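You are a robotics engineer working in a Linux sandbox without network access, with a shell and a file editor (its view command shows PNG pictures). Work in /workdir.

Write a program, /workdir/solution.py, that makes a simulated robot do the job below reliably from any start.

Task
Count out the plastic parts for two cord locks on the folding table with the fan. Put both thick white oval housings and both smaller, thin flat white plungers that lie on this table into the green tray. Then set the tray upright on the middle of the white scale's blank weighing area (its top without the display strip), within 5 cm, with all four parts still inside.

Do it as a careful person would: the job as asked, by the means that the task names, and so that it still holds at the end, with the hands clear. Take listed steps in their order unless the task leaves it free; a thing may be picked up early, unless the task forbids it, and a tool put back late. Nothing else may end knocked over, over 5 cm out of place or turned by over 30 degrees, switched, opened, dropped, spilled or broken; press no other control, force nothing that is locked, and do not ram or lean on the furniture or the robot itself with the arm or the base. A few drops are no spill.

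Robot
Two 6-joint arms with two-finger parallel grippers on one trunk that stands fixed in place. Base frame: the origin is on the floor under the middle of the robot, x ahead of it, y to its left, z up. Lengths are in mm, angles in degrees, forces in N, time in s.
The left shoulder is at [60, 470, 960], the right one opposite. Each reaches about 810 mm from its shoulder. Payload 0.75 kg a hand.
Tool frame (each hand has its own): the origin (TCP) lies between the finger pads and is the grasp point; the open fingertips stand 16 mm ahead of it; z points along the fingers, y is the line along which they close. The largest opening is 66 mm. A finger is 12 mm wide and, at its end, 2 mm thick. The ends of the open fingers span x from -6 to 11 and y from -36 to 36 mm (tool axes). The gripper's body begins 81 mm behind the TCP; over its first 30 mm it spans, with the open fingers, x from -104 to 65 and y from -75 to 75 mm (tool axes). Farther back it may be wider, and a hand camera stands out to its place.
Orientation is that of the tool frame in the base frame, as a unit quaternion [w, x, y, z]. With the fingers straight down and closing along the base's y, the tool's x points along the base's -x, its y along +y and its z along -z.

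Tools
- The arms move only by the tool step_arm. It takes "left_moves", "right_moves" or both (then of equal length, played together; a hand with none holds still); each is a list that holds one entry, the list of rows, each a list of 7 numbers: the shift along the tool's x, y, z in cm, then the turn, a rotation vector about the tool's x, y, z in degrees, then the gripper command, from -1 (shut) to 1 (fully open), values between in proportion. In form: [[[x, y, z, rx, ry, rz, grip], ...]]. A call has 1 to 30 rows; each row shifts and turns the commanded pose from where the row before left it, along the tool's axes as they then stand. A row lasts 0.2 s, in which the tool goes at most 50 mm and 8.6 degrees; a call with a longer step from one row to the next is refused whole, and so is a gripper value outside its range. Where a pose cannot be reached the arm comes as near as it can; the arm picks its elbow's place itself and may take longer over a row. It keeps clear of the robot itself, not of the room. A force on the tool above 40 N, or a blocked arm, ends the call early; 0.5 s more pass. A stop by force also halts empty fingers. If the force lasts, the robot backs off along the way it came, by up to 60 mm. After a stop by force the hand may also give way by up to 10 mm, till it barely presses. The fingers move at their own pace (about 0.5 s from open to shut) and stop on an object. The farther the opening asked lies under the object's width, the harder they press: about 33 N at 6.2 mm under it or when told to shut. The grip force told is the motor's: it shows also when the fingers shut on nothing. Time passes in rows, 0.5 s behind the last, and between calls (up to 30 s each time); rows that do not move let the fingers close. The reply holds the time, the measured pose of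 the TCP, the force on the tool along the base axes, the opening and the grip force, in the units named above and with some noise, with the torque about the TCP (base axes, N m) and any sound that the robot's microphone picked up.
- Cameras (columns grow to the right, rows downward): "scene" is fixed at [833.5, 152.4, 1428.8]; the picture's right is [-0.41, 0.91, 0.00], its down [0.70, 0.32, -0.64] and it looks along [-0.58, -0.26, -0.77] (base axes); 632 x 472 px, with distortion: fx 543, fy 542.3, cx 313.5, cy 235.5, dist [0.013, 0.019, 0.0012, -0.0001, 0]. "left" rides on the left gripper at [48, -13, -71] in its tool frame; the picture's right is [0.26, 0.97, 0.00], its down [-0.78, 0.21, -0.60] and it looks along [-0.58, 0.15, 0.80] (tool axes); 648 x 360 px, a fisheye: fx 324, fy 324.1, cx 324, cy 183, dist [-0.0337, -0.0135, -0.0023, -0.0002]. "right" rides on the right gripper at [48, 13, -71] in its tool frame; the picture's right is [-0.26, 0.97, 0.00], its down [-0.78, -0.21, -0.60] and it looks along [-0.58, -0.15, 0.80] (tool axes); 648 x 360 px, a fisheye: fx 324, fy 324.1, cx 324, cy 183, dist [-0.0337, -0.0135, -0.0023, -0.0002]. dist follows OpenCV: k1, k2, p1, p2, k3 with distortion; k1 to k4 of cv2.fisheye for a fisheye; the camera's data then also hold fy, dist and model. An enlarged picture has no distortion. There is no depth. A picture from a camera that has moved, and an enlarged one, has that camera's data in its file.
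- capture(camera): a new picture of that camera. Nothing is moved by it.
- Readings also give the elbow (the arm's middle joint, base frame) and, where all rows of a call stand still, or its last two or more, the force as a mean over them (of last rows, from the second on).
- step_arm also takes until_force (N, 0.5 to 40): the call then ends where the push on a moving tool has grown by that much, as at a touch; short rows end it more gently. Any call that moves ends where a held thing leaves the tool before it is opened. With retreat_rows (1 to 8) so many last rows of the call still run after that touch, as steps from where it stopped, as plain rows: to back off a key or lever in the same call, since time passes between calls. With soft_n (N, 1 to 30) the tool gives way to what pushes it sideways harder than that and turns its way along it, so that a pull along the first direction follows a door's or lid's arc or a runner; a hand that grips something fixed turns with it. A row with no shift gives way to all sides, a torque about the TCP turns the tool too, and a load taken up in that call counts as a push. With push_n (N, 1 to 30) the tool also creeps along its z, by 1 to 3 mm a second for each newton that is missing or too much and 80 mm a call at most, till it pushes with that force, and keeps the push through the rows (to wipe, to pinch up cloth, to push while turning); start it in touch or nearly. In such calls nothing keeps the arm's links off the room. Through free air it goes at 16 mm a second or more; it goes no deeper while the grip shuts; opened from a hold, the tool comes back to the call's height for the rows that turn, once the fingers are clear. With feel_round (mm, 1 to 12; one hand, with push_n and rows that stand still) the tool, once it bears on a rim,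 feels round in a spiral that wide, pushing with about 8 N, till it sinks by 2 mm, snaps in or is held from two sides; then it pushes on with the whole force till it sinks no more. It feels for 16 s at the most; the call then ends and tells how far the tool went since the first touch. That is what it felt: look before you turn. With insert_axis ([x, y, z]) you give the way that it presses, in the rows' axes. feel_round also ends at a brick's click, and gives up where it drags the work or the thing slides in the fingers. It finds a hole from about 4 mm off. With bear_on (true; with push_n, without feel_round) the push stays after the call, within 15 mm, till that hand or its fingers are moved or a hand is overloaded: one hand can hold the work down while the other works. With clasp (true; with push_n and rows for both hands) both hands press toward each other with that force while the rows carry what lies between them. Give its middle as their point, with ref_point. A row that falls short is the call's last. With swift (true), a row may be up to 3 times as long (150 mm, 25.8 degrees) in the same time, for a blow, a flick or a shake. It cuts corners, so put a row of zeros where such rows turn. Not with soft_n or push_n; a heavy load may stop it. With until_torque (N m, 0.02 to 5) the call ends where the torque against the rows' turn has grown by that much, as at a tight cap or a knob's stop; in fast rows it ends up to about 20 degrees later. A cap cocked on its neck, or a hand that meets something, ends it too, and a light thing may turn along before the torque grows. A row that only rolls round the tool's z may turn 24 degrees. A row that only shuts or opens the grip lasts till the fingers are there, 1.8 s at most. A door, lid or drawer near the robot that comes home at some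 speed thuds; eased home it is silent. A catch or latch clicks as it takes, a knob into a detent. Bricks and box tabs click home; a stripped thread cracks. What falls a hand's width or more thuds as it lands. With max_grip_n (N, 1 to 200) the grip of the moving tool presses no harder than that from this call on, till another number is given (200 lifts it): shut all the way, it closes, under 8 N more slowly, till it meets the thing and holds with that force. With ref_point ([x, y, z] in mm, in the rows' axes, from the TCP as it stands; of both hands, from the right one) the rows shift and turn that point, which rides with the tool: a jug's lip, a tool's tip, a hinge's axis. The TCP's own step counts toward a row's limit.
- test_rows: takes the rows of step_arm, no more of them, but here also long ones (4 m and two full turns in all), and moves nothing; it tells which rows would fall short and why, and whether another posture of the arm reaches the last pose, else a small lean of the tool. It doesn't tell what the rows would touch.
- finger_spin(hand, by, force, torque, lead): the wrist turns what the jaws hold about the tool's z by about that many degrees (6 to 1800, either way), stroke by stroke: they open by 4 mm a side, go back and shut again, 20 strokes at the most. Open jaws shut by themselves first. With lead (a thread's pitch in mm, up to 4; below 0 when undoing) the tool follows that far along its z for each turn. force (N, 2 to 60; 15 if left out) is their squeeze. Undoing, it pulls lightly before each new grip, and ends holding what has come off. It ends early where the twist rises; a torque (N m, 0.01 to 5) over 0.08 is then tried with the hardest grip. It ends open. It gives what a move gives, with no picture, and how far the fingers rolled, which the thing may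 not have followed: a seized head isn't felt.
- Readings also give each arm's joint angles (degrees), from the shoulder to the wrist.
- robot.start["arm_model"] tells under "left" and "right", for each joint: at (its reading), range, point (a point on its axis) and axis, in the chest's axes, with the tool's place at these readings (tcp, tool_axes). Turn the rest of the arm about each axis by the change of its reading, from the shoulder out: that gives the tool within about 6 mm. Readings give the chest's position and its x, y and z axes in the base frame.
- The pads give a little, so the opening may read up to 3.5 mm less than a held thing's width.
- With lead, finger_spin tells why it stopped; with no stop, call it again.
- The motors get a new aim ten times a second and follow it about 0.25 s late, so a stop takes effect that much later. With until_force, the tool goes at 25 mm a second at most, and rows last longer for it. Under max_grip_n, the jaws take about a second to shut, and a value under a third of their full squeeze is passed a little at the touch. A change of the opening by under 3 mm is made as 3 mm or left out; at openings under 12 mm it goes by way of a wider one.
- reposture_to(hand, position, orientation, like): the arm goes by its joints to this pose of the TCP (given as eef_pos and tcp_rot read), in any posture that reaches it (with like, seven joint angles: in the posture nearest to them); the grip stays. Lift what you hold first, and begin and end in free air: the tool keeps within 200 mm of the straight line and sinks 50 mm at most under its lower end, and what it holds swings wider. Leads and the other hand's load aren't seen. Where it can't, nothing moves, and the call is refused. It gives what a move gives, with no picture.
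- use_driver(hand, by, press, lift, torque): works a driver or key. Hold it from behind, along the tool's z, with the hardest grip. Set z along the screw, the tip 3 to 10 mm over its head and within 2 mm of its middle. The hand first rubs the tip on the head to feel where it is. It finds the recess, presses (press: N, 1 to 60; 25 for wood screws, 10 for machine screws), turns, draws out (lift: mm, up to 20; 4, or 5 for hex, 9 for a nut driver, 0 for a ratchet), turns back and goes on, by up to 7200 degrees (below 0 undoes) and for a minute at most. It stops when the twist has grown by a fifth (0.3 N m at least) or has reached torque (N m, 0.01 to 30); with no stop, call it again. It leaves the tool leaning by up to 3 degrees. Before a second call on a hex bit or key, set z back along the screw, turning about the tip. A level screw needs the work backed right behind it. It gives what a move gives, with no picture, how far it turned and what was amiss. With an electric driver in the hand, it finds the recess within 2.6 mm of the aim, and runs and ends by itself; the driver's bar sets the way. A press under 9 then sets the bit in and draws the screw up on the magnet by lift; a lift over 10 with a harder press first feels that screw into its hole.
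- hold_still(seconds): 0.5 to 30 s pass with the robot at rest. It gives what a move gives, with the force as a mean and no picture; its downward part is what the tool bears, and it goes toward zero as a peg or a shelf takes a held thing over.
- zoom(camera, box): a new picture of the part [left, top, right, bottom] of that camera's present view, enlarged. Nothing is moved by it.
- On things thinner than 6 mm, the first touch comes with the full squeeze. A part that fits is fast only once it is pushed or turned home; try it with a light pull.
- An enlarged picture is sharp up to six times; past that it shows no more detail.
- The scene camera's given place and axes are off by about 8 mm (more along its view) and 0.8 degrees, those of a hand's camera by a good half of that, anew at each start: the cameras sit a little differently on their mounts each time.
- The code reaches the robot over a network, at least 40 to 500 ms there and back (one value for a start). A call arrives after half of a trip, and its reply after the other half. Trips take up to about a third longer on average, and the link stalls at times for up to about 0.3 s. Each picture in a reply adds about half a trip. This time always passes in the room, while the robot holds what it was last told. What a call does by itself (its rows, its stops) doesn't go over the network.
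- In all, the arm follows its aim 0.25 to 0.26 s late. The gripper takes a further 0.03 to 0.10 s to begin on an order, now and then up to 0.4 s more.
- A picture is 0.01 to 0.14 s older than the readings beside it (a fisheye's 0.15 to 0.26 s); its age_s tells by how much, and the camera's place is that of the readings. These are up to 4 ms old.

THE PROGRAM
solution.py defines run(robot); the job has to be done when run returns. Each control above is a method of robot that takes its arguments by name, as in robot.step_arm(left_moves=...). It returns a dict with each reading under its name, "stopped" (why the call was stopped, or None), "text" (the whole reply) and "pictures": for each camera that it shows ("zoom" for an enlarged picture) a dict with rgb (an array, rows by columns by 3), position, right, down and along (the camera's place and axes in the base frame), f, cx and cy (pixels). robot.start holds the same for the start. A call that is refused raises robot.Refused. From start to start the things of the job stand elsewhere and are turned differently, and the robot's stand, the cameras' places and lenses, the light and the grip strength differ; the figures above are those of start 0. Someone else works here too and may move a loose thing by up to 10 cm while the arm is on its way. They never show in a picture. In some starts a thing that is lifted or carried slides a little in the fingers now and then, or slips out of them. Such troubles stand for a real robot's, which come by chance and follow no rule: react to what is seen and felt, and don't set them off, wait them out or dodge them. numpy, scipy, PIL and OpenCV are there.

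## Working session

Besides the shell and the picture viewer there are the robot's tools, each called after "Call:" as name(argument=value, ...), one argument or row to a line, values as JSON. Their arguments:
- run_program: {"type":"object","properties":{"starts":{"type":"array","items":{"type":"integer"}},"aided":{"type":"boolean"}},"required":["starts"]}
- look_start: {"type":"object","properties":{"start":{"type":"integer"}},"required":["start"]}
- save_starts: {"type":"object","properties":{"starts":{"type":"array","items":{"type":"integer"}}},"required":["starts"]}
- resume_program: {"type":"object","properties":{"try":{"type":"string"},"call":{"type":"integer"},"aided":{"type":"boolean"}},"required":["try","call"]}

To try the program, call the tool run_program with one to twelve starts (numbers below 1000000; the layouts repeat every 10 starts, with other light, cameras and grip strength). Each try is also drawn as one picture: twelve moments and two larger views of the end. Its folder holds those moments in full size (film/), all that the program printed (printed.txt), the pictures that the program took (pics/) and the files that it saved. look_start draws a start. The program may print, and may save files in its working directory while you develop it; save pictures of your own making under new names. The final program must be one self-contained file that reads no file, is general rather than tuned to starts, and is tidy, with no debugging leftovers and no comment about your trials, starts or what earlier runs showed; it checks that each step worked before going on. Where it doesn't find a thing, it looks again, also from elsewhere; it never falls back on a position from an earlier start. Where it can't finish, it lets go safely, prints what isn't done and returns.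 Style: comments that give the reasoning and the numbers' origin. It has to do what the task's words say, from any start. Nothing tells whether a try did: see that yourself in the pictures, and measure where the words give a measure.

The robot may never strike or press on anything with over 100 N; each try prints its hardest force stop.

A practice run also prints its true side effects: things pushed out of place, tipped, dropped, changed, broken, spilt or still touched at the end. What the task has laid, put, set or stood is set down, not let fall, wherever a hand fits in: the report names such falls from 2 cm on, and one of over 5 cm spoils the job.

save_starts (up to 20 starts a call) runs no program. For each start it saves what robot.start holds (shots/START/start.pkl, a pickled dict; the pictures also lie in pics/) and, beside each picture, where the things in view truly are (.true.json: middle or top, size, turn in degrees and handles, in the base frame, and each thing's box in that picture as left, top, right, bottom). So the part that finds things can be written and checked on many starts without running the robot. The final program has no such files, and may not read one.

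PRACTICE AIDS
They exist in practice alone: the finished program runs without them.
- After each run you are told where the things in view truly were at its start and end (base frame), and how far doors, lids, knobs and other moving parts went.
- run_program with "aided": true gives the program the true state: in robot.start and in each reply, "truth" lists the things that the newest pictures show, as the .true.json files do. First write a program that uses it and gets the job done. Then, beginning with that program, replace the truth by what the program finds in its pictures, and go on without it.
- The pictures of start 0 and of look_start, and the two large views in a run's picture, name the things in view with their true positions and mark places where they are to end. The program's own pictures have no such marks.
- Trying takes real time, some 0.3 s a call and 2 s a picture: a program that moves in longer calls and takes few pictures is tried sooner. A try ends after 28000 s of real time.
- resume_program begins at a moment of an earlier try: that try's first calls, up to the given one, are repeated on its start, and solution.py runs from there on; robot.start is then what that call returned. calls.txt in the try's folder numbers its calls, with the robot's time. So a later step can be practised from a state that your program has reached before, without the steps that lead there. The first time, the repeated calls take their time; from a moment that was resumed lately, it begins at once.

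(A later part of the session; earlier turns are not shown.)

```bash
cd /workdir/runs/002_start0; ls . pics | head -60; cut -c1-700 printed.txt | head -130; head -8 calls.txt
```

```text
.:
calls.txt
film
film.png
pics
printed.txt
solution.py

pics:
000_left.json
000_left.png
000_right.json
000_right.png
000_scene.json
000_scene.png
043_left.json
043_left.png
044_right.json
044_right.png
046_left.json
046_left.png
047_right.json
047_right.png
050_left.json
050_left.png
051_right.json
051_right.png
053_left.json
053_left.png
054_right.json
054_right.png
056_left.json
056_left.png
057_right.json
057_right.png
059_left.json
059_left.png
060_right.json
060_right.png
061_zoom.json
061_zoom.png
063_zoom.json
063_zoom.png
064_zoom.json
064_zoom.png
/workdir/runs/002_start0 ['Refused', 'start']
0.0 [398.8, 125.5, 942.4] [-0.004, 0.002, 1.0, 0.005] [0.2, -0.3, 0.7] 66.0 0.1 None ['scene', 'right', 'left']
time_s: 0.8
left_eef_pos: [398.8, 125.6, 942.3]
left_tcp_rot: [-0.004, 0.001, 1.0, 0.004]
left_wrist_force: [3.8, -3.4, 2.1]
left_mean force: [2.99, -3.08, 1.68]
left_wrist_torque: [0.28, 0.25, 0.0]
left_gripper_width: 66.0
left_grip_force: 0.1
left_joint angles: [45.5, 27.4, 0.0, 73.5, 0.0, 79.8, 45.3]
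left_elbow: [194.1, 334.1, 1198.9]
right_eef_pos: [511.5, -308.5, 918.6]
right_tcp_rot: [-0.005, -0.001, 1.0, -0.004]
right_wrist_force: [8.1, 2.2, 1.9]
right_mean force: [6.88, 2.35, 2.01]
right_wrist_torque: [-0.16, 0.29, 0.0]
right_gripper_width: 66.0
right_grip_force: 0.1
right_joint angles: [19.8, 27.8, 0.0, 77.5, -0.2, 75.4, 19.6]
right_elbow: [241.1, -405.0, 1198.0]
left joints allow a turn about the tool's z of: [220.0, -130.0]
chest position: [-0.0, 0.1, 960.0]
chest axes: [[1.0, 0.0, 0.0], [0.0, 1.0, 0.0], [0.0, 0.0, 1.0]]
dict_keys(['stopped', 'text', 'time_s', 'left_eef_pos', 'left_tcp_rot', 'left_wrist_force', 'left_mean force', 'left_wrist_torque', 'left_gripper_width', 'left_grip_force', 'left_joint angles', 'left_elbow', 'right_eef_pos', 'right_tcp_rot', 'right_wrist_force', 'right_mean force', 'right_wrist_torque', 'right_gripper_width', 'right_grip_force', 'right_joint angles', 'right_elbow', "left joints allow a turn about the tool's z of", 'chest position', 'chest axes', 'truth', 'pictures'])
0.8 [398.8, 125.6, 942.3] [-0.004, 0.001, 1.0, 0.004] [3.8, -3.4, 2.1] 66.0 0.1 None []
1.6 [398.8, 125.6, 942.3] [-0.004, 0.001, 1.0, 0.004] [1.8, -2.9, 1.3] 66.0 0.1 None []
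2.5 [398.8, 125.6, 942.3] [-0.004, 0.001, 1.0, 0.004] [2.0, -1.9, 1.4] 66.0 0.0 None []
3.3 [398.8, 125.6, 942.3] [-0.004, 0.001, 1.0, 0.004] [1.3, -3.2, 2.0] 66.0 0.1 None []
4.5 [310.1, 124.6, 934.3] [-0.009, 0.002, 1.0, 0.011] [12.3, -15.7, 0.4] 66.0 0.1 None []
5.4 [309.0, 124.4, 934.5] [-0.009, 0.002, 1.0, 0.012] [12.1, -15.5, 1.1] 66.0 0.1 None []
6.2 [308.9, 124.5, 934.5] [-0.009, 0.002, 1.0, 0.012] [11.9, -15.8, -0.2] 66.0 0.0 None []
7.0 [308.8, 124.6, 934.6] [-0.009, 0.002, 1.0, 0.012] [10.5, -15.1, 0.2] 66.0 0.0 None []
7.9 [308.7, 124.6, 934.6] [-0.009, 0.002, 1.0, 0.012] [9.6, -13.7, -1.0] 66.0 0.0 None []
8.7 [308.9, 124.8, 934.7] [-0.008, 0.002, 1.0, 0.011] [8.2, -13.8, -1.6] 66.0 0.1 None []
9.5 [309.6, 125.5, 934.9] [-0.008, 0.001, 1.0, 0.011] [3.4, -5.0, -3.1] 66.0 0.1 None []
10.3 [310.3, 126.0, 935.1] [-0.008, 0.001, 1.0, 0.011] [-1.3, 0.5, -6.6] 66.0 0.1 None []
11.1 [311.0, 126.3, 935.5] [-0.008, 0.001, 1.0, 0.011] [-1.3, 0.6, -7.5] 66.0 0.1 None []
12.0 [311.6, 126.4, 935.6] [-0.008, 0.001, 1.0, 0.01] [-2.6, 1.3, -5.6] 66.0 0.1 None []
12.8 [313.0, 126.1, 937.8] [-0.007, 0.001, 1.0, 0.01] [-5.8, 6.5, -6.8] 66.0 0.1 None []
13.6 [313.9, 126.6, 938.5] [-0.006, 0.0, 1.0, 0.009] [-6.5, 7.1, -7.4] 66.0 0.0 None []
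14.4 [314.0, 126.6, 938.8] [-0.006, 0.0, 1.0, 0.009] [-3.9, 3.4, -6.2] 66.0 0.1 None []
15.2 [314.0, 126.7, 939.1] [-0.007, 0.0, 1.0, 0.011] [-4.9, 5.9, -6.6] 66.0 0.1 None []
16.1 [314.4, 126.5, 940.8] [-0.007, 0.0, 1.0, 0.01] [-4.8, 5.2, -6.8] 66.0 0.1 None []
16.9 [314.5, 126.4, 941.1] [-0.007, 0.0, 1.0, 0.01] [-2.2, 3.3, -6.0] 66.0 0.0 None []
17.7 [314.3, 126.8, 941.4] [-0.008, 0.0, 1.0, 0.011] [-3.8, 4.1, -7.8] 66.0 0.0 None []
18.5 [314.5, 126.5, 942.9] [-0.008, 0.0, 1.0, 0.011] [-4.3, 5.5, -7.4] 66.0 0.0 None []
19.4 [314.5, 126.4, 943.6] [-0.008, 0.0, 1.0, 0.011] [-4.5, 6.2, -8.0] 66.0 0.0 None []
20.2 [314.8, 126.4, 944.8] [-0.008, 0.0, 1.0, 0.011] [-4.1, 5.4, -7.8] 66.0 0.1 None []
21.0 [314.9, 126.3, 945.1] [-0.008, 0.0, 1.0, 0.011] [0.8, -2.4, -2.0] 66.0 0.1 None []
21.8 [315.0, 126.3, 945.2] [-0.007, 0.0, 1.0, 0.01] [1.7, -3.6, -0.4] 66.0 0.1 None []
22.7 [315.3, 126.0, 945.3] [-0.007, 0.0, 1.0, 0.009] [3.4, -4.5, 0.6] 66.0 0.0 None []
23.5 [315.8, 125.5, 945.3] [-0.005, 0.0, 1.0, 0.009] [5.4, -9.3, 2.3] 66.0 0.1 None []
24.3 [316.3, 125.3, 945.2] [-0.005, 0.0, 1.0, 0.008] [3.6, -7.6, 1.7] 66.0 0.1 None []
25.1 [316.5, 125.2, 945.2] [-0.004, 0.0, 1.0, 0.006] [4.4, -7.3, 2.7] 66.0 0.0 None []
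25.9 [316.8, 124.9, 944.9] [-0.004, 0.0, 1.0, 0.005] [5.8, -8.4, 3.9] 66.0 0.1 None []
26.7 [317.3, 124.3, 944.6] [-0.002, 0.0, 1.0, 0.004] [5.7, -8.5, 4.7] 66.0 0.1 None []
27.6 [317.3, 124.3, 944.4] [-0.002, 0.0, 1.0, 0.004] [4.4, -6.8, 4.0] 66.0 0.0 None []
28.4 [316.9, 125.0, 942.7] [-0.002, 0.0, 1.0, 0.004] [5.9, -9.2, 4.6] 66.0 0.1 None []
29.2 [317.0, 125.0, 942.5] [-0.002, 0.0, 1.0, 0.004] [4.8, -7.9, 5.1] 66.0 0.2 None []
30.1 [317.1, 124.8, 942.2] [-0.002, 0.0, 1.0, 0.003] [5.3, -6.8, 4.5] 66.0 0.0 None []
31.1 [317.1, 125.0, 942.0] [-0.002, 0.0, 1.0, 0.004] [5.2, -6.7, 3.0] 66.0 0.0 None []
dict_keys(['stopped', 'text', 'taken', 'truth', 'pictures'])
32.6 [317.2, 125.3, 941.6] [-0.001, 0.0, 1.0, 0.005] [4.2, -4.2, 3.4] 49.9 0.1 None []
dict_keys(['stopped', 'text', 'taken', 'truth', 'pictures'])
34.2 [316.9, 125.3, 941.4] [-0.002, 0.0, 1.0, 0.005] [2.2, -4.2, 2.6] 33.0 0.1 None []
dict_keys(['stopped', 'text', 'taken', 'truth', 'pictures'])
35.8 [316.9, 125.5, 941.3] [-0.003, 0.0, 1.0, 0.004] [-0.5, -2.7, 1.0] 22.9 0.1 None []
dict_keys(['stopped', 'text', 'taken', 'truth', 'pictures'])
37.3 [317.1, 125.7, 941.2] [-0.002, 0.0, 1.0, 0.005] [-0.3, 0.5, 1.3] 13.0 0.0 None []
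dict_keys(['stopped', 'text', 'taken', 'truth', 'pictures'])
38.9 [317.1, 124.9, 940.9] [-0.002, -0.001, 1.0, 0.002] [4.6, -8.2, 4.1] 0.0 26.3 None []
dict_keys(['stopped', 'text', 'taken', 'truth', 'pictures'])
taken
2.95 times; it has an f, cx and cy of its own {'position': array([ 269.2,  111.8, 1011.7]), 'right': array([-0.2574,  0.9663,  0.0073]), 'down': array([0.7781, 0.2028, 0.5945]), 'along': array([ 0.573 ,  0.1587, -0.8041]), 'f': 954.2, 'cx': 323.8, 'cy': 496.9, 'age_s': 0.168, 'rgb': (648, 648, 3)}
3.50 times; it has an f, cx and cy of its own {'position': array([ 833.5,  152.4, 1428.8]), 'right': array([-0.4127,  0.9109,  0.    ]), 'down': array([ 0.7034,  0.3187, -0.6353]), 'along': array([-0.5787, -0.2622, -0.7723]), 'f': 1901.8, 'cx': 293.2, 'cy': -51.0, 'age_s': 0.097, 'rgb': (472, 632, 3)}
7.88 times; it has an f, cx and cy of its own {'position': array([ 833.5,  152.4, 1428.8]), 'right': array([-0.4127,  0.9109,  0.    ]), 'down': array([ 0.7034,  0.3187, -0.6353]), 'along': array([-0.5787, -0.2622, -0.7723]), 'f': 4277.3, 'cx': -128.8, 'cy': -114.5, 'age_s': 0.051, 'rgb': (472, 632, 3)}
{'stopped': None, 'text': 'left hand would fall short: row 2, 3, 4 (row 2: the arm is stretched; short by 28.0 mm and 0.0 degrees; no clear posture reaches the last pose from here)', 'left hand would fall short': 'row 2, 3, 4 (row 2: the arm is stretched; short by 28.0 mm and 0.0 degrees; no clear posture reaches the last pose from here)', 'truth': [{'name': 'cord lock housing', 'centre': [292.0, 39.0, 704.0], 'size': [24.0, 16.0, 8.0], 'yaw': 64.0, 'tilt': 0, 'foot_top_z': [700.0, 708.0]}, {'name': 'pass tray', 'top': [441.0, -23.0, 704.0], 'size': [122.0, 92.0], 'yaw': -3.0}, {'name': 'cord lock plunger', 'centre': [380.0, -124.0, 702.0], 'size': [18.0, 14.0, 4.0],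 'yaw': 107.0, 'tilt': 0,
time_s: 41.6
left_eef_pos: [316.9, 125.2, 940.5]
left_tcp_rot: [-0.002, -0.001, 1.0, 0.002]
left_wrist_force: [3.6, -7.0, 2.7]
left_mean force: [4.29, -6.43, 3.46]
left_wrist_torque: [0.31, 0.15, 0.01]
left_gripper_width: 0.0
left_grip_force: 25.9
left_joint angles: [53.3, 17.1, 0.0, 90.2, 0.0, 73.2, 53.3]
left_elbow: [147.0, 354.1, 1229.0]
right_eef_pos: [511.2, -308.7, 918.6]
right_tcp_rot: [-0.006, -0.001, 1.0, -0.004]
right_wrist_force: [1.0, -0.2, 1.0]
right_mean force: [1.15, 0.68, 1.4]
right_wrist_torque: [-0.16, 0.22, 0.01]
right_gripper_width: 0.0
right_grip_force: 25.4
right_joint angles: [19.7, 27.8, 0.0, 77.5, -0.1, 75.5, 19.6]
right_elbow: [241.1, -405.0, 1198.0]
chest position: [-0.0, 0.1, 960.0]
chest axes: [[1.0, 0.0, 0.0], [0.0, 1.0, 0.0], [0.0, 0.0, 1.0]]
1 0.8 s step_arm
2 1.6 s step_arm
3 2.5 s step_arm
4 3.3 s step_arm
5 4.5 s step_arm
6 5.4 s step_arm
7 6.2 s step_arm
8 7.0 s step_arm
```

```bash
cd /workdir/runs/002_start0/pics; cat > /workdir/dev/mont.py <<'E'
import sys,cv2,numpy as np
def mont(files,out,cols=3,w=640,label=True):
    ims=[]
    for f in files:
        im=cv2.imread(f) if isinstance(f,str) else f
        s=w/im.shape[1]
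        im=cv2.resize(im,(w,int(round(im.shape[0]*s))),interpolation=cv2.INTER_AREA if s<1 else cv2.INTER_CUBIC)
        if label and isinstance(f,str): cv2.putText(im,f.split('/')[-1][:-4],(5,16),0,.5,(255,0,255),1)
        ims.append(im)
    rows=[]
    for i in range(0,len(ims),cols):
        r=ims[i:i+cols];h=max(a.shape[0] for a in r)
        r=[np.pad(a,((0,h-a.shape[0]),(0,0),(0,0))) for a in r]
        while len(r)<cols: r.append(np.zeros((h,w,3),np.uint8))
        rows.append(np.hstack(r))
    cv2.imwrite(out,np.vstack(rows))
if __name__=='__main__':
    mont(sys.argv[4:],sys.argv[1],int(sys.argv[2]),int(sys.argv[3]))
E
python3 /workdir/dev/mont.py /tmp/m.png 3 640 043_left.png 050_left.png 059_left.png 044_right.png 054_right.png 060_right.png 061_zoom.png 063_zoom.png 064_zoom.png
```

```text
(no output)
```

View /tmp/m.png

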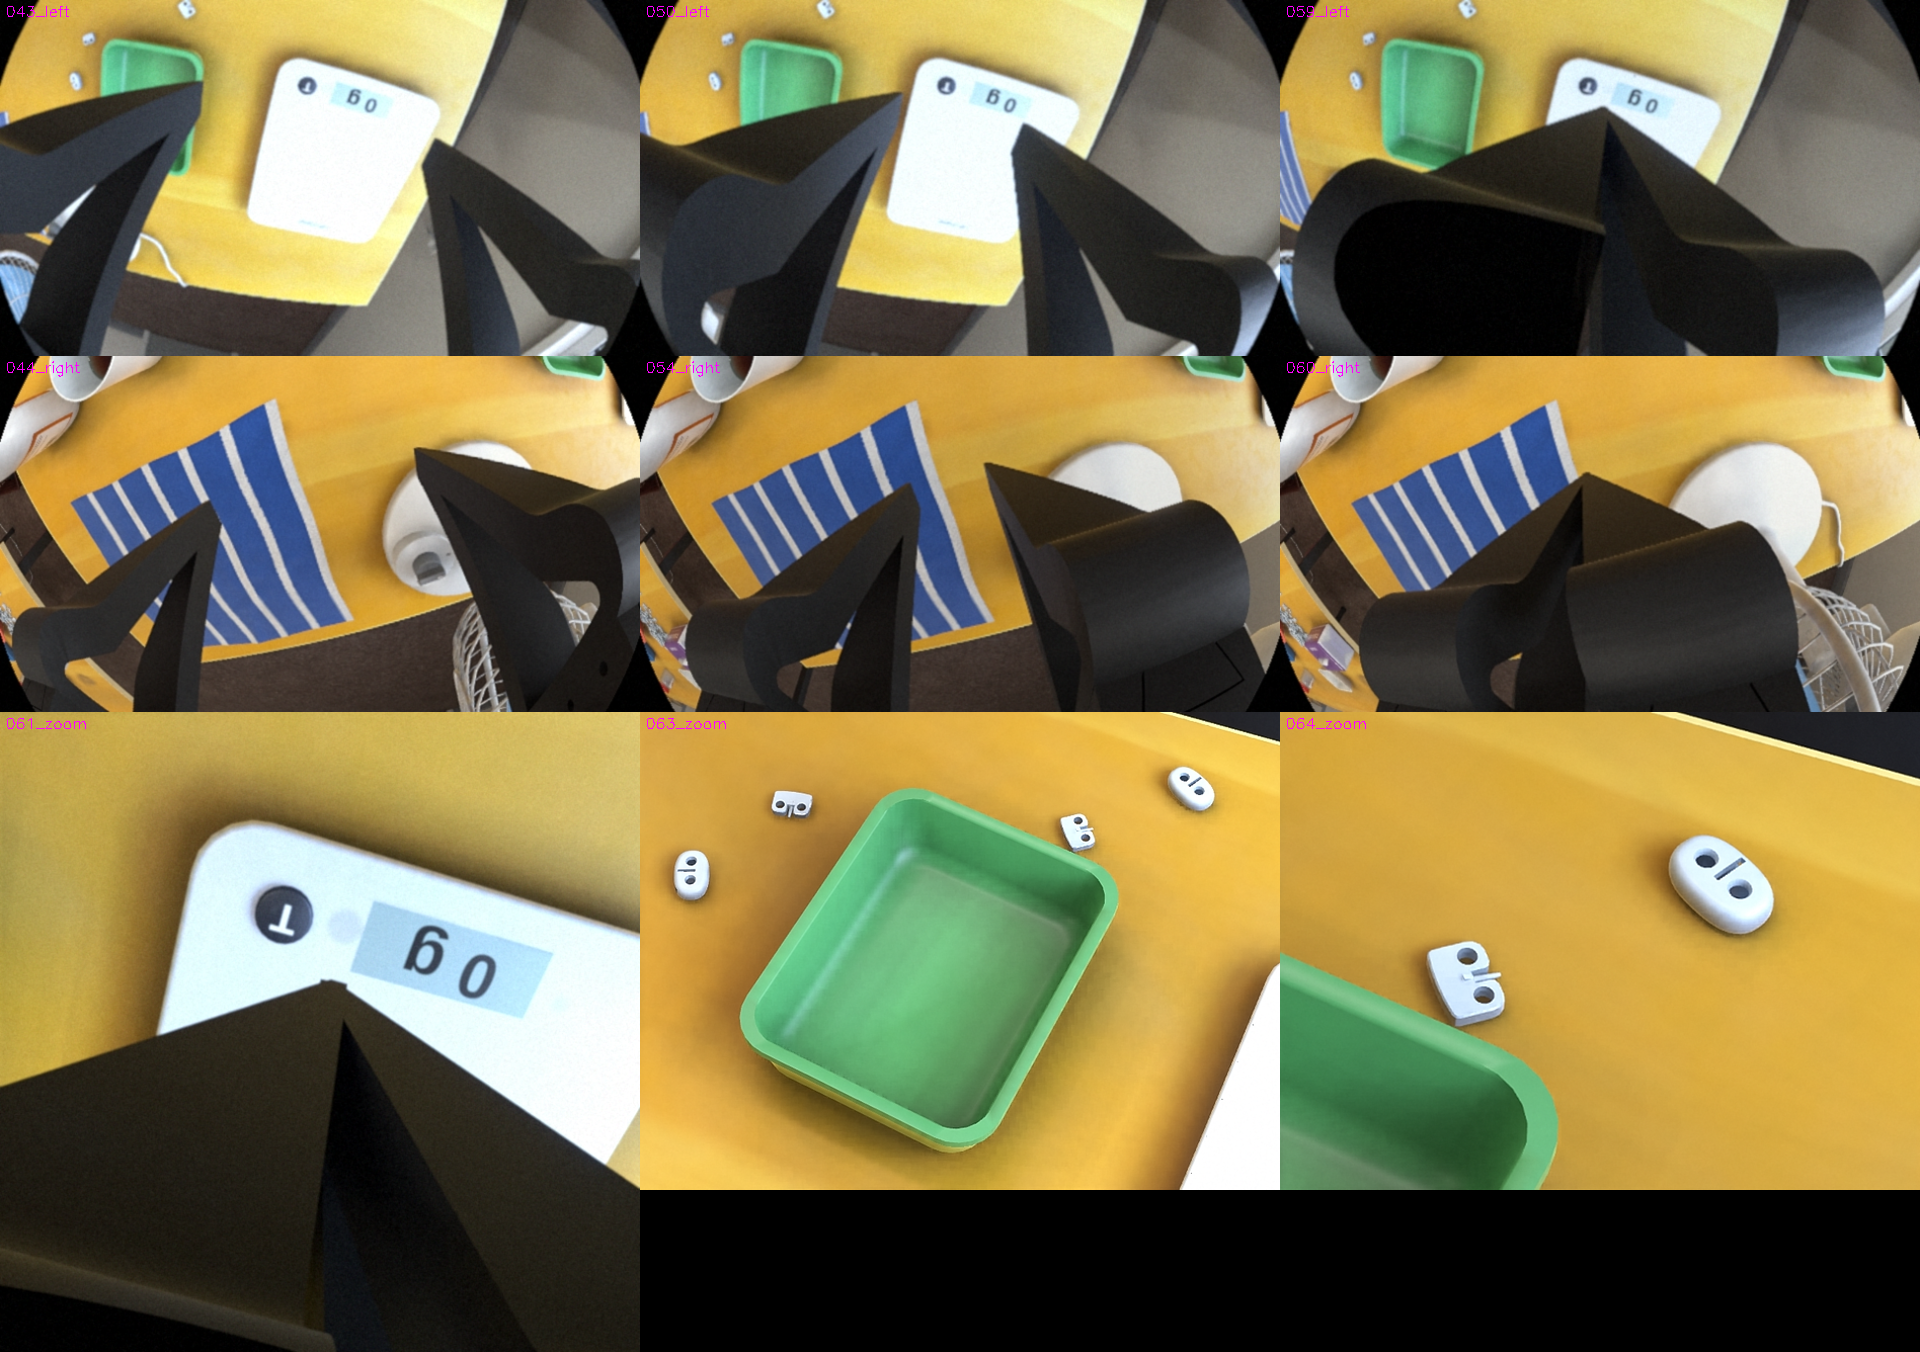

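```bash
cd /workdir; cat > dev/base.py <<'E'
import numpy as np, pickle, os, cv2
from scipy.spatial.transform import Rotation as Rot
np.set_printoptions(precision=1,suppress=True,linewidth=200)
def qmat(q): return Rot.from_quat([q[1],q[2],q[3],q[0]]).as_matrix()
DOWN=np.diag([-1.,1,-1])
def ori(yaw,lean=0):
    return Rot.from_euler('z',yaw,degrees=True).as_matrix()@DOWN@Rot.from_euler('y',lean,degrees=True).as_matrix()
LOG=[]
class Arm:
    def __init__(s,robot,side):
        s.robot=robot;s.side=side;s.r=robot.start;s.p,s.R=s.pose();s.w=66
    def pose(s): return np.array(s.r[s.side+'_eef_pos']),qmat(s.r[s.side+'_tcp_rot'])
    def go(s,p=None,R=None,w=None,step=35,still=1,**kw):
        p=s.p if p is None else np.array(p,float);R=s.R if R is None else R
        if w is not None: s.w=w
        rv=Rot.from_matrix(s.R.T@R).as_rotvec(degrees=True)
        n=int(max(1,np.ceil(np.linalg.norm(p-s.p)/step),np.ceil(np.linalg.norm(rv)/8)))
        rows=[];d=(p-s.p)/n;Rc=s.R;g=s.w/33-1
        for i in range(n):
            rows.append([*(Rc.T@d/10),*(rv/n),g]);Rc=Rc@Rot.from_rotvec(rv/n,degrees=True).as_matrix()
        rows+=[[0]*6+[g]]*still
        for i in range(0,len(rows),30):
            s.r=s.robot.step_arm(**{s.side+'_moves':[[[float(x) for x in r] for r in rows[i:i+30]]]},**kw)
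            if s.r['stopped']: print('STOP',s.r['stopped'])
        s.p,s.R=p,R
        LOG.append(dict(kind='move',side=s.side,cp=p,cR=R,r={k:v for k,v in s.r.items() if k not in('truth','text')}))
        return s.r
    def show(s,tag=''):
        p,R=s.pose()
        print(tag,s.side,'cmd',s.p,'err',p-s.p,Rot.from_matrix(R@s.R.T).as_rotvec(degrees=True),'F',s.r[s.side+'_wrist_force'],'w',s.r[s.side+'_gripper_width'],s.r[s.side+'_grip_force'])
    def snap(s,tag='',cam=None,box=None):
        cam=cam or s.side
        r=s.robot.capture(camera=cam) if box is None else s.robot.zoom(camera=cam,box=[int(b) for b in box])
        pic=list(r['pictures'].values())[0]
        LOG.append(dict(kind='pic',tag=tag,side=s.side,cam=cam,pic=pic,truth=r.get('truth'),r={k:v for k,v in s.r.items() if k not in('truth','text','pictures')}))
        return pic
def dump(robot):
    pickle.dump((dict(robot.start),LOG),open('log.pkl','wb'))
E
cat > dev/e2.py <<'E'
def run(robot):
    L,Rr=Arm(robot,'left'),Arm(robot,'right')
    try:
      for a,o,sg in((L,Rr,1),(Rr,L,-1)):
        o.go([330,-sg*330,980],ori(0))
        for x,y,z,yaw,lean in [(300,100,980,0,0),(300,50,900,-20,0),(300,20,830,-20,0),(300,20,780,-20,0),(300,20,780,20,0),(300,130,780,-20,0),(300,130,860,-20,0),(400,200,860,-60,0),(400,200,790,-90,0),(400,60,860,-60,0),(400,60,860,-60,15),(400,60,860,-60,-15),(400,60,860,-110,0),(400,60,860,40,0),(300,50,900,-20,0)]:
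            a.go([x,sg*y-(30 if sg<0 else 0),z],ori(sg*yaw,lean),still=2);a.show();a.snap()
        a.go([330,sg*200,900],ori(0))
      for a,xy in((Rr,(400,-300)),(L,(310,190))):
        a.go([*xy,760],ori(0),w=30)
        for z in range(745,700,-3):
            a.go([*xy,z]);a.show()
            if a.pose()[0][2]>z+4: break
        a.snap('touch')
        a.go([*xy,900]);a.show()
    finally: dump(robot)
E
cat dev/base.py dev/e2.py > solution.py
```

```text
(no output)
```

Call:
run_program(
  starts=[0,10,20],
  aided=true,
)

```text
start 0: the program ran to its end; ended at 86 s after 72 calls; force stops 0; side effects: none; picture: runs/003_start0/film.png
truly, at the start (base frame, mm): cord lock housing middle [292.0, 39.0, 704.0], turned 64.0 degrees; pass tray top [441.0, -23.0, 704.0], turned -3.0 degrees; cord lock plunger middle [380.0, -124.0, 702.0], turned 107.0 degrees; cord lock housing middle [434.0, -146.0, 704.0], turned -153.0 degrees; cord lock plunger middle [336.0, 1.0, 702.0], turned -138.0 degrees; green parts tray middle [441.0, -23.0, 717.0], turned -3.0 degrees; kitchen scale pan top [488.0, 190.0, 718.0], turned -90.0 degrees; desk fan vanes middle [696.0, -206.0, 965.0], turned to -0.0 degrees (shut 0.0, open 180.0); kitchen scale tare button middle [384.0, 135.0, 719.0], slid to -0.0 (shut 0.0, open 2.0); beaker of tea middle [400.0, -450.0, 753.0], turned -90.0 degrees; kitchen scale middle [470.0, 190.0, 709.0], turned -90.0 degrees; desk fan middle [689.0, -165.0, 899.0], turned 10.0 degrees; desk fan speed dial middle [701.0, -234.0, 747.0], turned to 0.0 degrees (shut 0.0, open 120.0); folding table middle [549.0, -201.0, 350.0], turned -84.0 degrees; dish cloth middle [671.0, -491.0, 701.0], its own corners [[505.0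, -344.0, 701.0], [524.0, -646.0, 702.0], [827.0, -633.0, 701.0], [809.0, -331.0, 703.0]], 100% lying open; spray bottle middle [410.0, -600.0, 835.0], turned -84.0 degrees
truly, at the end (base frame, mm): cord lock housing middle [292.0, 39.0, 704.0], turned 64.0 degrees; pass tray top [441.0, -23.0, 704.0], turned -3.0 degrees; cord lock plunger middle [380.0, -124.0, 702.0], turned 107.0 degrees; cord lock housing middle [434.0, -146.0, 704.0], turned -153.0 degrees; cord lock plunger middle [336.0, 1.0, 702.0], turned -138.0 degrees; green parts tray middle [441.0, -23.0, 717.0], turned -3.0 degrees; kitchen scale pan top [488.0, 190.0, 718.0], turned -90.0 degrees; kitchen scale tare button middle [384.0, 135.0, 719.0], slid to -0.0 (shut 0.0, open 2.0); beaker of tea middle [400.0, -450.0, 753.0], turned -90.0 degrees; kitchen scale middle [470.0, 190.0, 709.0], turned -90.0 degrees; spray bottle trigger middle [406.0, -564.0, 925.0], turned to -0.0 degrees (shut 0.0, open 20.0); spray bottle middle [410.0, -600.0, 835.0], turned -84.0 degrees; desk fan vanes middle [696.0, -206.0, 965.0], turned to -0.0 degrees (shut 0.0, open 180.0); folding table middle [549.0, -201.0, 350.0], turned -84.0 degrees; desk fan middle [689.0, -165.0, 899.0], turned 10.0 degrees; desk fan speed dial middle [701.0, -234.0, 747.0], turned to 0.0 degrees (shut 0.0, open 120.0)
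truly, parts that move: desk fan vanes turns from 0 (shut) to 180 (open) degrees: -0 at the start, -0 to -0 on the way, -0 at the end; kitchen scale tare button slides from 0 (shut) to 2 (open) mm: -0 at the start, -0 to -0 on the way, -0 at the end; desk fan speed dial turns from 0 (shut) to 120 (open) degrees: 0 at the start, 0 to 0 on the way, 0 at the end; spray bottle trigger turns from 0 (shut) to 20 (open) degrees: -0 at the start, -0 to -0 on the way, -0 at the end
.5 -0.3  0.3] F [-0.7, -1.8, 6.7] w 66.0 0.1
 left cmd [400.  60. 860.] err [1.1 0.2 5.4] [-0.3 -0.6 -0.1] F [-14.9, 20.2, -1.6] w 66.0 0.0
 left cmd [400.  60. 860.] err [ 1.2 -0.6  5.1] [-0.5 -0.3 -0.1] F [-21.9, 26.6, -3.2] w 66.0 0.1
 left cmd [400.  60. 860.] err [ -1.5   0.6 -14. ] [ 1.5  1.  -0.2] F [14.6, -18.5, -4.6] w 66.0 0.1
 left cmd [400.  60. 860.] err [0.4 0.5 5.1] [-0.6 -0.1  0.5] F [-15.5, 19.3, -0.8] w 66.0 0.0
 left cmd [400.  60. 860.] err [ 0.8 -0.1  4.5] [-0.2 -0.3 -0.3] F [-5.8, 6.6, 2.4] w 66.0 0.0
 left cmd [300.  50. 900.] err [  1.6   0.7 -11.1] [1.3 0.3 0.7] F [12.1, -19.2, -2.7] w 66.0 0.1
 right cmd [ 300. -130.  980.] err [-0.5 -4.5  2.4] [ 0.  -0.7  0.1] F [-8.4, -13.4, -5.0] w 66.0 0.0
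 right cmd [300. -80. 900.] err [-0.4 -3.7  2.5] [-0.2 -0.7 -0.5] F [-8.1, -12.6, 1.1] w 66.0 0.1
 right cmd [300. -50. 830.] err [ 0.2 -2.5  1.9] [-0.4 -0.6 -0.1] F [-8.6, -13.8, 3.2] w 66.0 0.0
 right cmd [300. -50. 780.] err [2.5 1.9 6.7] [ 0.5 -1.1 -0.1] F [1.4, 3.2, 4.7] w 66.0 0.1
 right cmd [300. -50. 780.] err [2.6 0.1 3.8] [ 0.1 -0.9  0.4] F [-2.8, -3.7, 5.4] w 66.0 0.0
 right cmd [ 300. -160.  780.] err [-2.  -1.8 -8.6] [-1.3  0.1 -0.4] F [8.3, 12.7, -7.3] w 66.0 0.1
 right cmd [ 300. -160.  860.] err [ -2.   -3.8 -12.2] [-1.7  0.2  0.1] F [-0.5, 0.5, -10.0] w 66.0 0.0
 right cmd [ 400. -230.  860.] err [-0.7  0.2  4.3] [ 0.1 -0.7 -0.1] F [-12.4, -8.0, 0.2] w 66.0 0.1
 right cmd [ 400. -230.  790.] err [3.9 1.4 8.4] [ 0.5 -1.3  0. ] F [1.9, 2.6, 5.4] w 66.0 0.0
 right cmd [400. -90. 860.] err [ 0.8 -3.8  3.4] [ 0.  -0.5  0.3] F [-13.4, -15.0, 0.0] w 66.0 0.0
 right cmd [400. -90. 860.] err [ 1.7 -2.2  3.7] [ 0.2 -0.6 -0.2] F [-17.3, -20.8, -0.5] w 66.0 0.0
 right cmd [400. -90. 860.] err [ -0.8  -2.3 -12.5] [-1.6  0.4 -0.1] F [13.8, 15.8, -4.0] w 66.0 0.0
 right cmd [400. -90. 860.] err [ 1.7 -2.3  3.6] [ 0.1 -0.6 -0.5] F [-13.0, -15.5, -1.3] w 66.0 0.1
 right cmd [400. -90. 860.] err [ 1.5 -1.4  3.9] [-0.2 -0.9  0.2] F [-3.8, -4.8, 2.9] w 66.0 0.1
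 right cmd [300. -80. 900.] err [  2.4  -2.4 -11.1] [-1.5 -0.1 -0.2] F [10.1, 16.9, -1.8] w 66.0 0.1
 right cmd [ 400. -300.  745.] err [2.4 0.5 4.9] [ 0.  -0.5  0.1] F [-10.3, -5.3, 6.1] w 30.0 0.0
 right cmd [ 400. -300.  900.] err [-1.1 -1.7 -7.7] [-0.7  1.1  0.1] F [-0.6, 0.1, -10.3] w 30.0 0.1
 left cmd [310. 190. 745.] err [-1.3  0.8  5.8] [-0.6 -0.2  0. ] F [-9.3, 8.2, 6.8] w 30.0 0.1
 left cmd [310. 190. 900.] err [ -3.    3.3 -10.5] [0.7 0.9 0. ] F [-0.5, 0.4, -10.8] w 30.0 0.0

start 10: the program ran to its end; ended at 83 s after 72 calls; force stops 0; side effects: none; picture: runs/003_start10/film.png
truly, at the start (base frame, mm): cord lock housing middle [292.0, 39.0, 704.0], turned 64.0 degrees; pass tray top [441.0, -23.0, 704.0], turned -3.0 degrees; cord lock plunger middle [380.0, -124.0, 702.0], turned 107.0 degrees; cord lock housing middle [434.0, -146.0, 704.0], turned -153.0 degrees; cord lock plunger middle [336.0, 1.0, 702.0], turned -138.0 degrees; green parts tray middle [441.0, -23.0, 717.0], turned -3.0 degrees; kitchen scale pan top [488.0, 190.0, 718.0], turned -90.0 degrees; desk fan vanes middle [696.0, -206.0, 965.0], turned to -0.0 degrees (shut 0.0, open 180.0); beaker of tea middle [400.0, -450.0, 753.0], turned -90.0 degrees; desk fan middle [689.0, -165.0, 899.0], turned 10.0 degrees; kitchen scale tare button middle [384.0, 135.0, 719.0], slid to -0.0 (shut 0.0, open 2.0); desk fan speed dial middle [701.0, -234.0, 747.0], turned to 0.0 degrees (shut 0.0, open 120.0); folding table middle [549.0, -201.0, 350.0], turned -84.0 degrees; kitchen scale middle [470.0, 190.0, 709.0], turned -90.0 degrees; spray bottle middle [410.0, -600.0, 835.0], turned -84.0 degrees; dish cloth middle [671.0, -491.0, 701.0], its own corners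 [[505.0, -344.0, 701.0], [524.0, -646.0, 702.0], [827.0, -633.0, 701.0], [809.0, -331.0, 703.0]], 100% lying open
truly, at the end (base frame, mm): cord lock housing middle [292.0, 39.0, 704.0], turned 64.0 degrees; pass tray top [441.0, -23.0, 704.0], turned -3.0 degrees; cord lock plunger middle [380.0, -124.0, 702.0], turned 107.0 degrees; cord lock housing middle [434.0, -146.0, 704.0], turned -153.0 degrees; cord lock plunger middle [336.0, 1.0, 702.0], turned -138.0 degrees; green parts tray middle [441.0, -23.0, 717.0], turned -3.0 degrees; kitchen scale pan top [488.0, 190.0, 718.0], turned -90.0 degrees; kitchen scale tare button middle [384.0, 135.0, 719.0], slid to -0.0 (shut 0.0, open 2.0); beaker of tea middle [400.0, -450.0, 753.0], turned -90.0 degrees; kitchen scale middle [470.0, 190.0, 709.0], turned -90.0 degrees; spray bottle middle [410.0, -600.0, 835.0], turned -84.0 degrees; folding table middle [549.0, -201.0, 350.0], turned -84.0 degrees; desk fan middle [689.0, -165.0, 899.0], turned 10.0 degrees; dish cloth middle [671.0, -491.0, 701.0], its own corners [[505.0, -344.0, 701.0], [524.0, -646.0, 702.0], [827.0, -633.0, 701.0], [809.0, -331.0, 703.0]], 100% lying open
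truly, parts that move: desk fan vanes turns from 0 (shut) to 180 (open) degrees: -0 at the start, -0 to -0 on the way, -0 at the end; kitchen scale tare button slides from 0 (shut) to 2 (open) mm: -0 at the start, -0 to -0 on the way, -0 at the end; desk fan speed dial turns from 0 (shut) to 120 (open) degrees: 0 at the start, 0 to 0 on the way, 0 at the end; spray bottle trigger turns from 0 (shut) to 20 (open) degrees: -0 at the start, -0 to -0 on the way, -0 at the end
2] [-0.8 -0.6 -0. ] F [3.2, -2.8, 6.2] w 66.0 0.0
 left cmd [400.  60. 860.] err [-1.1  1.6  4.5] [-0.3 -0.2 -0.3] F [-9.7, 11.2, 1.1] w 66.0 0.1
 left cmd [400.  60. 860.] err [0.3 0.3 3.6] [-0.5 -0.3  0.1] F [-22.1, 28.3, -2.1] w 66.0 0.0
 left cmd [400.  60. 860.] err [ -2.9   0.7 -14.8] [1.3 1.  0.2] F [14.4, -18.2, -3.8] w 66.0 0.1
 left cmd [400.  60. 860.] err [0.1 0.4 4. ] [-0.4 -0.4  0.3] F [-16.2, 18.6, -1.2] w 66.0 0.0
 left cmd [400.  60. 860.] err [ 0.2 -0.1  3.6] [-0.2 -0.3 -0.3] F [-10.3, 12.1, -0.5] w 66.0 0.1
 left cmd [300.  50. 900.] err [  0.9   1.5 -12.8] [1.3 0.3 0.2] F [11.4, -20.1, -1.6] w 66.0 0.1
 right cmd [ 300. -130.  980.] err [ 1.2 -1.9  2.1] [-0.1 -0.3  0.1] F [-9.1, -13.4, -5.1] w 66.0 0.0
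 right cmd [300. -80. 900.] err [ 0.6 -3.5  2.1] [-0.4 -0.4 -0.4] F [-8.3, -14.8, 0.8] w 66.0 0.0
 right cmd [300. -50. 830.] err [ 1.7 -5.3  1.8] [-0.4 -0.3 -0.1] F [-8.0, -15.7, 3.0] w 66.0 0.1
 right cmd [300. -50. 780.] err [4.2 0.1 6. ] [ 0.3 -0.8  0. ] F [1.8, 3.9, 6.1] w 66.0 0.1
 right cmd [300. -50. 780.] err [ 3.9 -0.9  2.9] [-0.  -0.7  0.2] F [-1.0, -2.3, 3.3] w 66.0 0.0
 right cmd [ 300. -160.  780.] err [-0.3 -2.6 -8.7] [-1.2  0.4 -0.1] F [9.1, 12.6, -7.5] w 66.0 0.1
 right cmd [ 300. -160.  860.] err [ -2.1  -5.9 -10.5] [-1.5  0.6 -0.2] F [-0.7, -1.5, -9.7] w 66.0 0.0
 right cmd [ 400. -230.  860.] err [ 0.5 -1.   4.8] [ 0.  -0.5 -0.3] F [-12.4, -9.4, -0.2] w 66.0 0.0
 right cmd [ 400. -230.  790.] err [3.5 1.9 8.1] [ 0.5 -0.8 -0.2] F [3.3, 2.9, 5.8] w 66.0 0.1
 right cmd [400. -90. 860.] err [ 0.7 -3.6  4.2] [-0.1 -0.6  0.3] F [-13.5, -15.7, -0.1] w 66.0 0.0
 right cmd [400. -90. 860.] err [ 2.1 -1.8  3.9] [ 0.  -0.2  0. ] F [-17.2, -20.3, -0.9] w 66.0 0.0
 right cmd [400. -90. 860.] err [ -2.1  -2.4 -13.1] [-1.8  0.7  0.3] F [12.4, 15.2, -4.1] w 66.0 0.0
 right cmd [400. -90. 860.] err [ 0.5 -1.5  3.3] [-0.  -0.4 -0.5] F [-13.6, -16.2, -0.6] w 66.0 0.0
 right cmd [400. -90. 860.] err [ 0.8 -1.4  3.5] [-0.2 -0.5  0.3] F [-9.2, -10.9, 0.4] w 66.0 0.0
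 right cmd [300. -80. 900.] err [  3.1  -0.5 -12.2] [-1.3  0.2 -0.4] F [11.9, 16.4, -1.8] w 66.0 0.0
 right cmd [ 400. -300.  745.] err [1.2 1.8 5.8] [ 0.1 -0.3  0.1] F [-8.8, -4.1, 4.8] w 30.0 0.0
 right cmd [ 400. -300.  900.] err [-2.7 -0.7 -9.8] [-0.7  1.3  0. ] F [0.0, 0.3, -10.3] w 30.0 0.1
 left cmd [310. 190. 745.] err [0.1 0.1 6. ] [-0.3 -0.1  0.1] F [-5.8, 8.3, 7.1] w 30.0 0.0
 left cmd [310. 190. 900.] err [-2.4  2.8 -8. ] [0.9 1.  0. ] F [0.7, 0.9, -10.2] w 30.0 0.0

start 20: the program ran to its end; ended at 82 s after 72 calls; force stops 0; side effects: none; picture: runs/003_start20/film.png
truly, at the start (base frame, mm): cord lock housing middle [292.0, 39.0, 704.0], turned 64.0 degrees; pass tray top [441.0, -23.0, 704.0], turned -3.0 degrees; cord lock plunger middle [380.0, -124.0, 702.0], turned 107.0 degrees; cord lock housing middle [434.0, -146.0, 704.0], turned -153.0 degrees; cord lock plunger middle [336.0, 1.0, 702.0], turned -138.0 degrees; green parts tray middle [441.0, -23.0, 717.0], turned -3.0 degrees; kitchen scale pan top [488.0, 190.0, 718.0], turned -90.0 degrees; kitchen scale middle [470.0, 190.0, 709.0], turned -90.0 degrees; kitchen scale tare button middle [384.0, 135.0, 719.0], slid to -0.0 (shut 0.0, open 2.0); desk fan vanes middle [696.0, -206.0, 965.0], turned to -0.0 degrees (shut 0.0, open 180.0); desk fan middle [689.0, -165.0, 899.0], turned 10.0 degrees; beaker of tea middle [400.0, -450.0, 753.0], turned -90.0 degrees; folding table middle [549.0, -201.0, 350.0], turned -84.0 degrees; desk fan speed dial middle [701.0, -234.0, 747.0], turned to 0.0 degrees (shut 0.0, open 120.0)
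truly, at the end (base frame, mm): cord lock housing middle [292.0, 39.0, 704.0], turned 64.0 degrees; pass tray top [441.0, -23.0, 704.0], turned -3.0 degrees; cord lock plunger middle [380.0, -124.0, 702.0], turned 107.0 degrees; cord lock housing middle [434.0, -146.0, 704.0], turned -153.0 degrees; cord lock plunger middle [336.0, 1.0, 702.0], turned -138.0 degrees; green parts tray middle [441.0, -23.0, 717.0], turned -3.0 degrees; kitchen scale pan top [488.0, 190.0, 718.0], turned -90.0 degrees; kitchen scale tare button middle [384.0, 135.0, 719.0], slid to -0.0 (shut 0.0, open 2.0); beaker of tea middle [400.0, -450.0, 753.0], turned -90.0 degrees; kitchen scale middle [470.0, 190.0, 709.0], turned -90.0 degrees; spray bottle middle [410.0, -600.0, 835.0], turned -84.0 degrees; desk fan vanes middle [696.0, -206.0, 965.0], turned to -0.0 degrees (shut 0.0, open 180.0); folding table middle [549.0, -201.0, 350.0], turned -84.0 degrees; desk fan middle [689.0, -165.0, 899.0], turned 10.0 degrees; desk fan speed dial middle [701.0, -234.0, 747.0], turned to 0.0 degrees (shut 0.0, open 120.0); dish cloth middle [671.0, -491.0, 701.0], its own corners [[505.0, -344.0, 701.0], [524.0, -646.0, 702.0], [827.0, -633.0, 701.0], [809.0, -331.0, 703.0]], 100% lying open
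truly, parts that move: kitchen scale tare button slides from 0 (shut) to 2 (open) mm: -0 at the start, -0 to -0 on the way, -0 at the end; desk fan vanes turns from 0 (shut) to 180 (open) degrees: -0 at the start, -0 to -0 on the way, -0 at the end; desk fan speed dial turns from 0 (shut) to 120 (open) degrees: 0 at the start, 0 to 0 on the way, 0 at the end; spray bottle trigger turns from 0 (shut) to 20 (open) degrees: -0 at the start, -0 to -0 on the way, -0 at the end
  7.5] [-0.6 -0.8  0.3] F [2.1, -2.3, 6.1] w 65.9 0.1
 left cmd [400.  60. 860.] err [1.  3.1 3.8] [ 0.  -0.4 -0. ] F [-16.1, 19.3, -1.0] w 65.9 0.1
 left cmd [400.  60. 860.] err [2.6 0.8 3.7] [-0.4 -0.4 -0. ] F [-22.2, 27.5, -2.0] w 65.9 0.0
 left cmd [400.  60. 860.] err [ -1.5   1.9 -13.6] [ 1.5  0.7 -0. ] F [12.6, -15.2, -4.4] w 65.9 0.2
 left cmd [400.  60. 860.] err [1.1 1.6 3.8] [-0.2 -0.5  0.5] F [-15.1, 18.3, -0.9] w 65.9 0.0
 left cmd [400.  60. 860.] err [1.1 0.5 2.2] [ 0.  -0.4 -0.5] F [-12.7, 15.3, -1.2] w 65.9 0.0
 left cmd [300.  50. 900.] err [  2.2   0.7 -13.4] [1.4 0.1 0.4] F [11.7, -18.3, -3.7] w 65.9 0.1
 right cmd [ 300. -130.  980.] err [-0.7 -1.8  2.3] [ 0.3 -0.7  0.1] F [-8.1, -12.6, -4.9] w 65.9 0.1
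 right cmd [300. -80. 900.] err [-0.4 -1.8  2.6] [-0.  -0.5 -0.4] F [-7.5, -13.3, 0.1] w 65.9 0.1
 right cmd [300. -50. 830.] err [ 0.1 -2.5  2.7] [-0.  -0.5 -0.1] F [-7.7, -14.9, 2.4] w 65.9 0.0
 right cmd [300. -50. 780.] err [2.7 2.7 7.7] [ 0.6 -0.8 -0.1] F [2.5, 2.7, 4.6] w 65.9 0.1
 right cmd [300. -50. 780.] err [2.3 1.4 4.8] [ 0.4 -0.6  0.4] F [-4.2, -8.7, 2.3] w 65.9 0.0
 right cmd [ 300. -160.  780.] err [-1.5 -0.9 -8.8] [-1.1  0.5 -0.2] F [8.6, 12.2, -7.4] w 65.9 0.1
 right cmd [ 300. -160.  860.] err [ -1.3  -2.9 -11.7] [-1.4  0.7 -0.2] F [-1.3, 0.5, -10.0] w 65.9 0.1
 right cmd [ 400. -230.  860.] err [-1.9 -1.   4.7] [ 0.4 -0.4  0.1] F [-13.2, -7.1, 0.4] w 65.9 0.2
 right cmd [ 400. -230.  790.] err [4.2 3.5 7.4] [ 0.6 -0.8 -0.2] F [3.7, 3.3, 4.8] w 65.9 0.1
 right cmd [400. -90. 860.] err [ 0.7 -0.9  5.3] [ 0.1 -0.5  0.3] F [-13.2, -15.0, -0.5] w 65.9 0.1
 right cmd [400. -90. 860.] err [1.5 0.4 4.9] [ 0.4 -0.4  0.1] F [-18.1, -21.4, -3.1] w 65.9 0.1
 right cmd [400. -90. 860.] err [ -1.9  -0.2 -12.4] [-1.4  0.8 -0.1] F [12.7, 16.5, -4.6] w 65.9 0.0
 right cmd [400. -90. 860.] err [ 0.4 -0.7  4.6] [ 0.4 -0.3 -0.3] F [-14.3, -16.1, 0.1] w 65.9 0.0
 right cmd [400. -90. 860.] err [ 0.7 -0.3  3.7] [ 0.2 -0.4  0.4] F [0.9, -0.2, 3.2] w 65.9 0.1
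 right cmd [300. -80. 900.] err [  0.6  -0.8 -10.8] [-1.2  0.3 -0.4] F [10.8, 15.7, -3.3] w 65.9 0.1
 right cmd [ 400. -300.  745.] err [0.5 2.3 5.9] [ 0.3 -0.6  0.2] F [-8.6, -3.9, 6.5] w 30.0 0.0
 right cmd [ 400. -300.  900.] err [ -2.8  -0.2 -10.6] [-0.3  1.1  0.2] F [-0.7, 1.4, -9.5] w 30.0 0.1
 left cmd [310. 190. 745.] err [3.2 1.6 4.1] [ 0.1 -0.3  0.1] F [-7.9, 8.8, 6.0] w 30.0 0.0
 left cmd [310. 190. 900.] err [ -2.1   5.5 -10.9] [1.5 0.7 0.1] F [0.9, -0.3, -10.5] w 30.0 0.2
```

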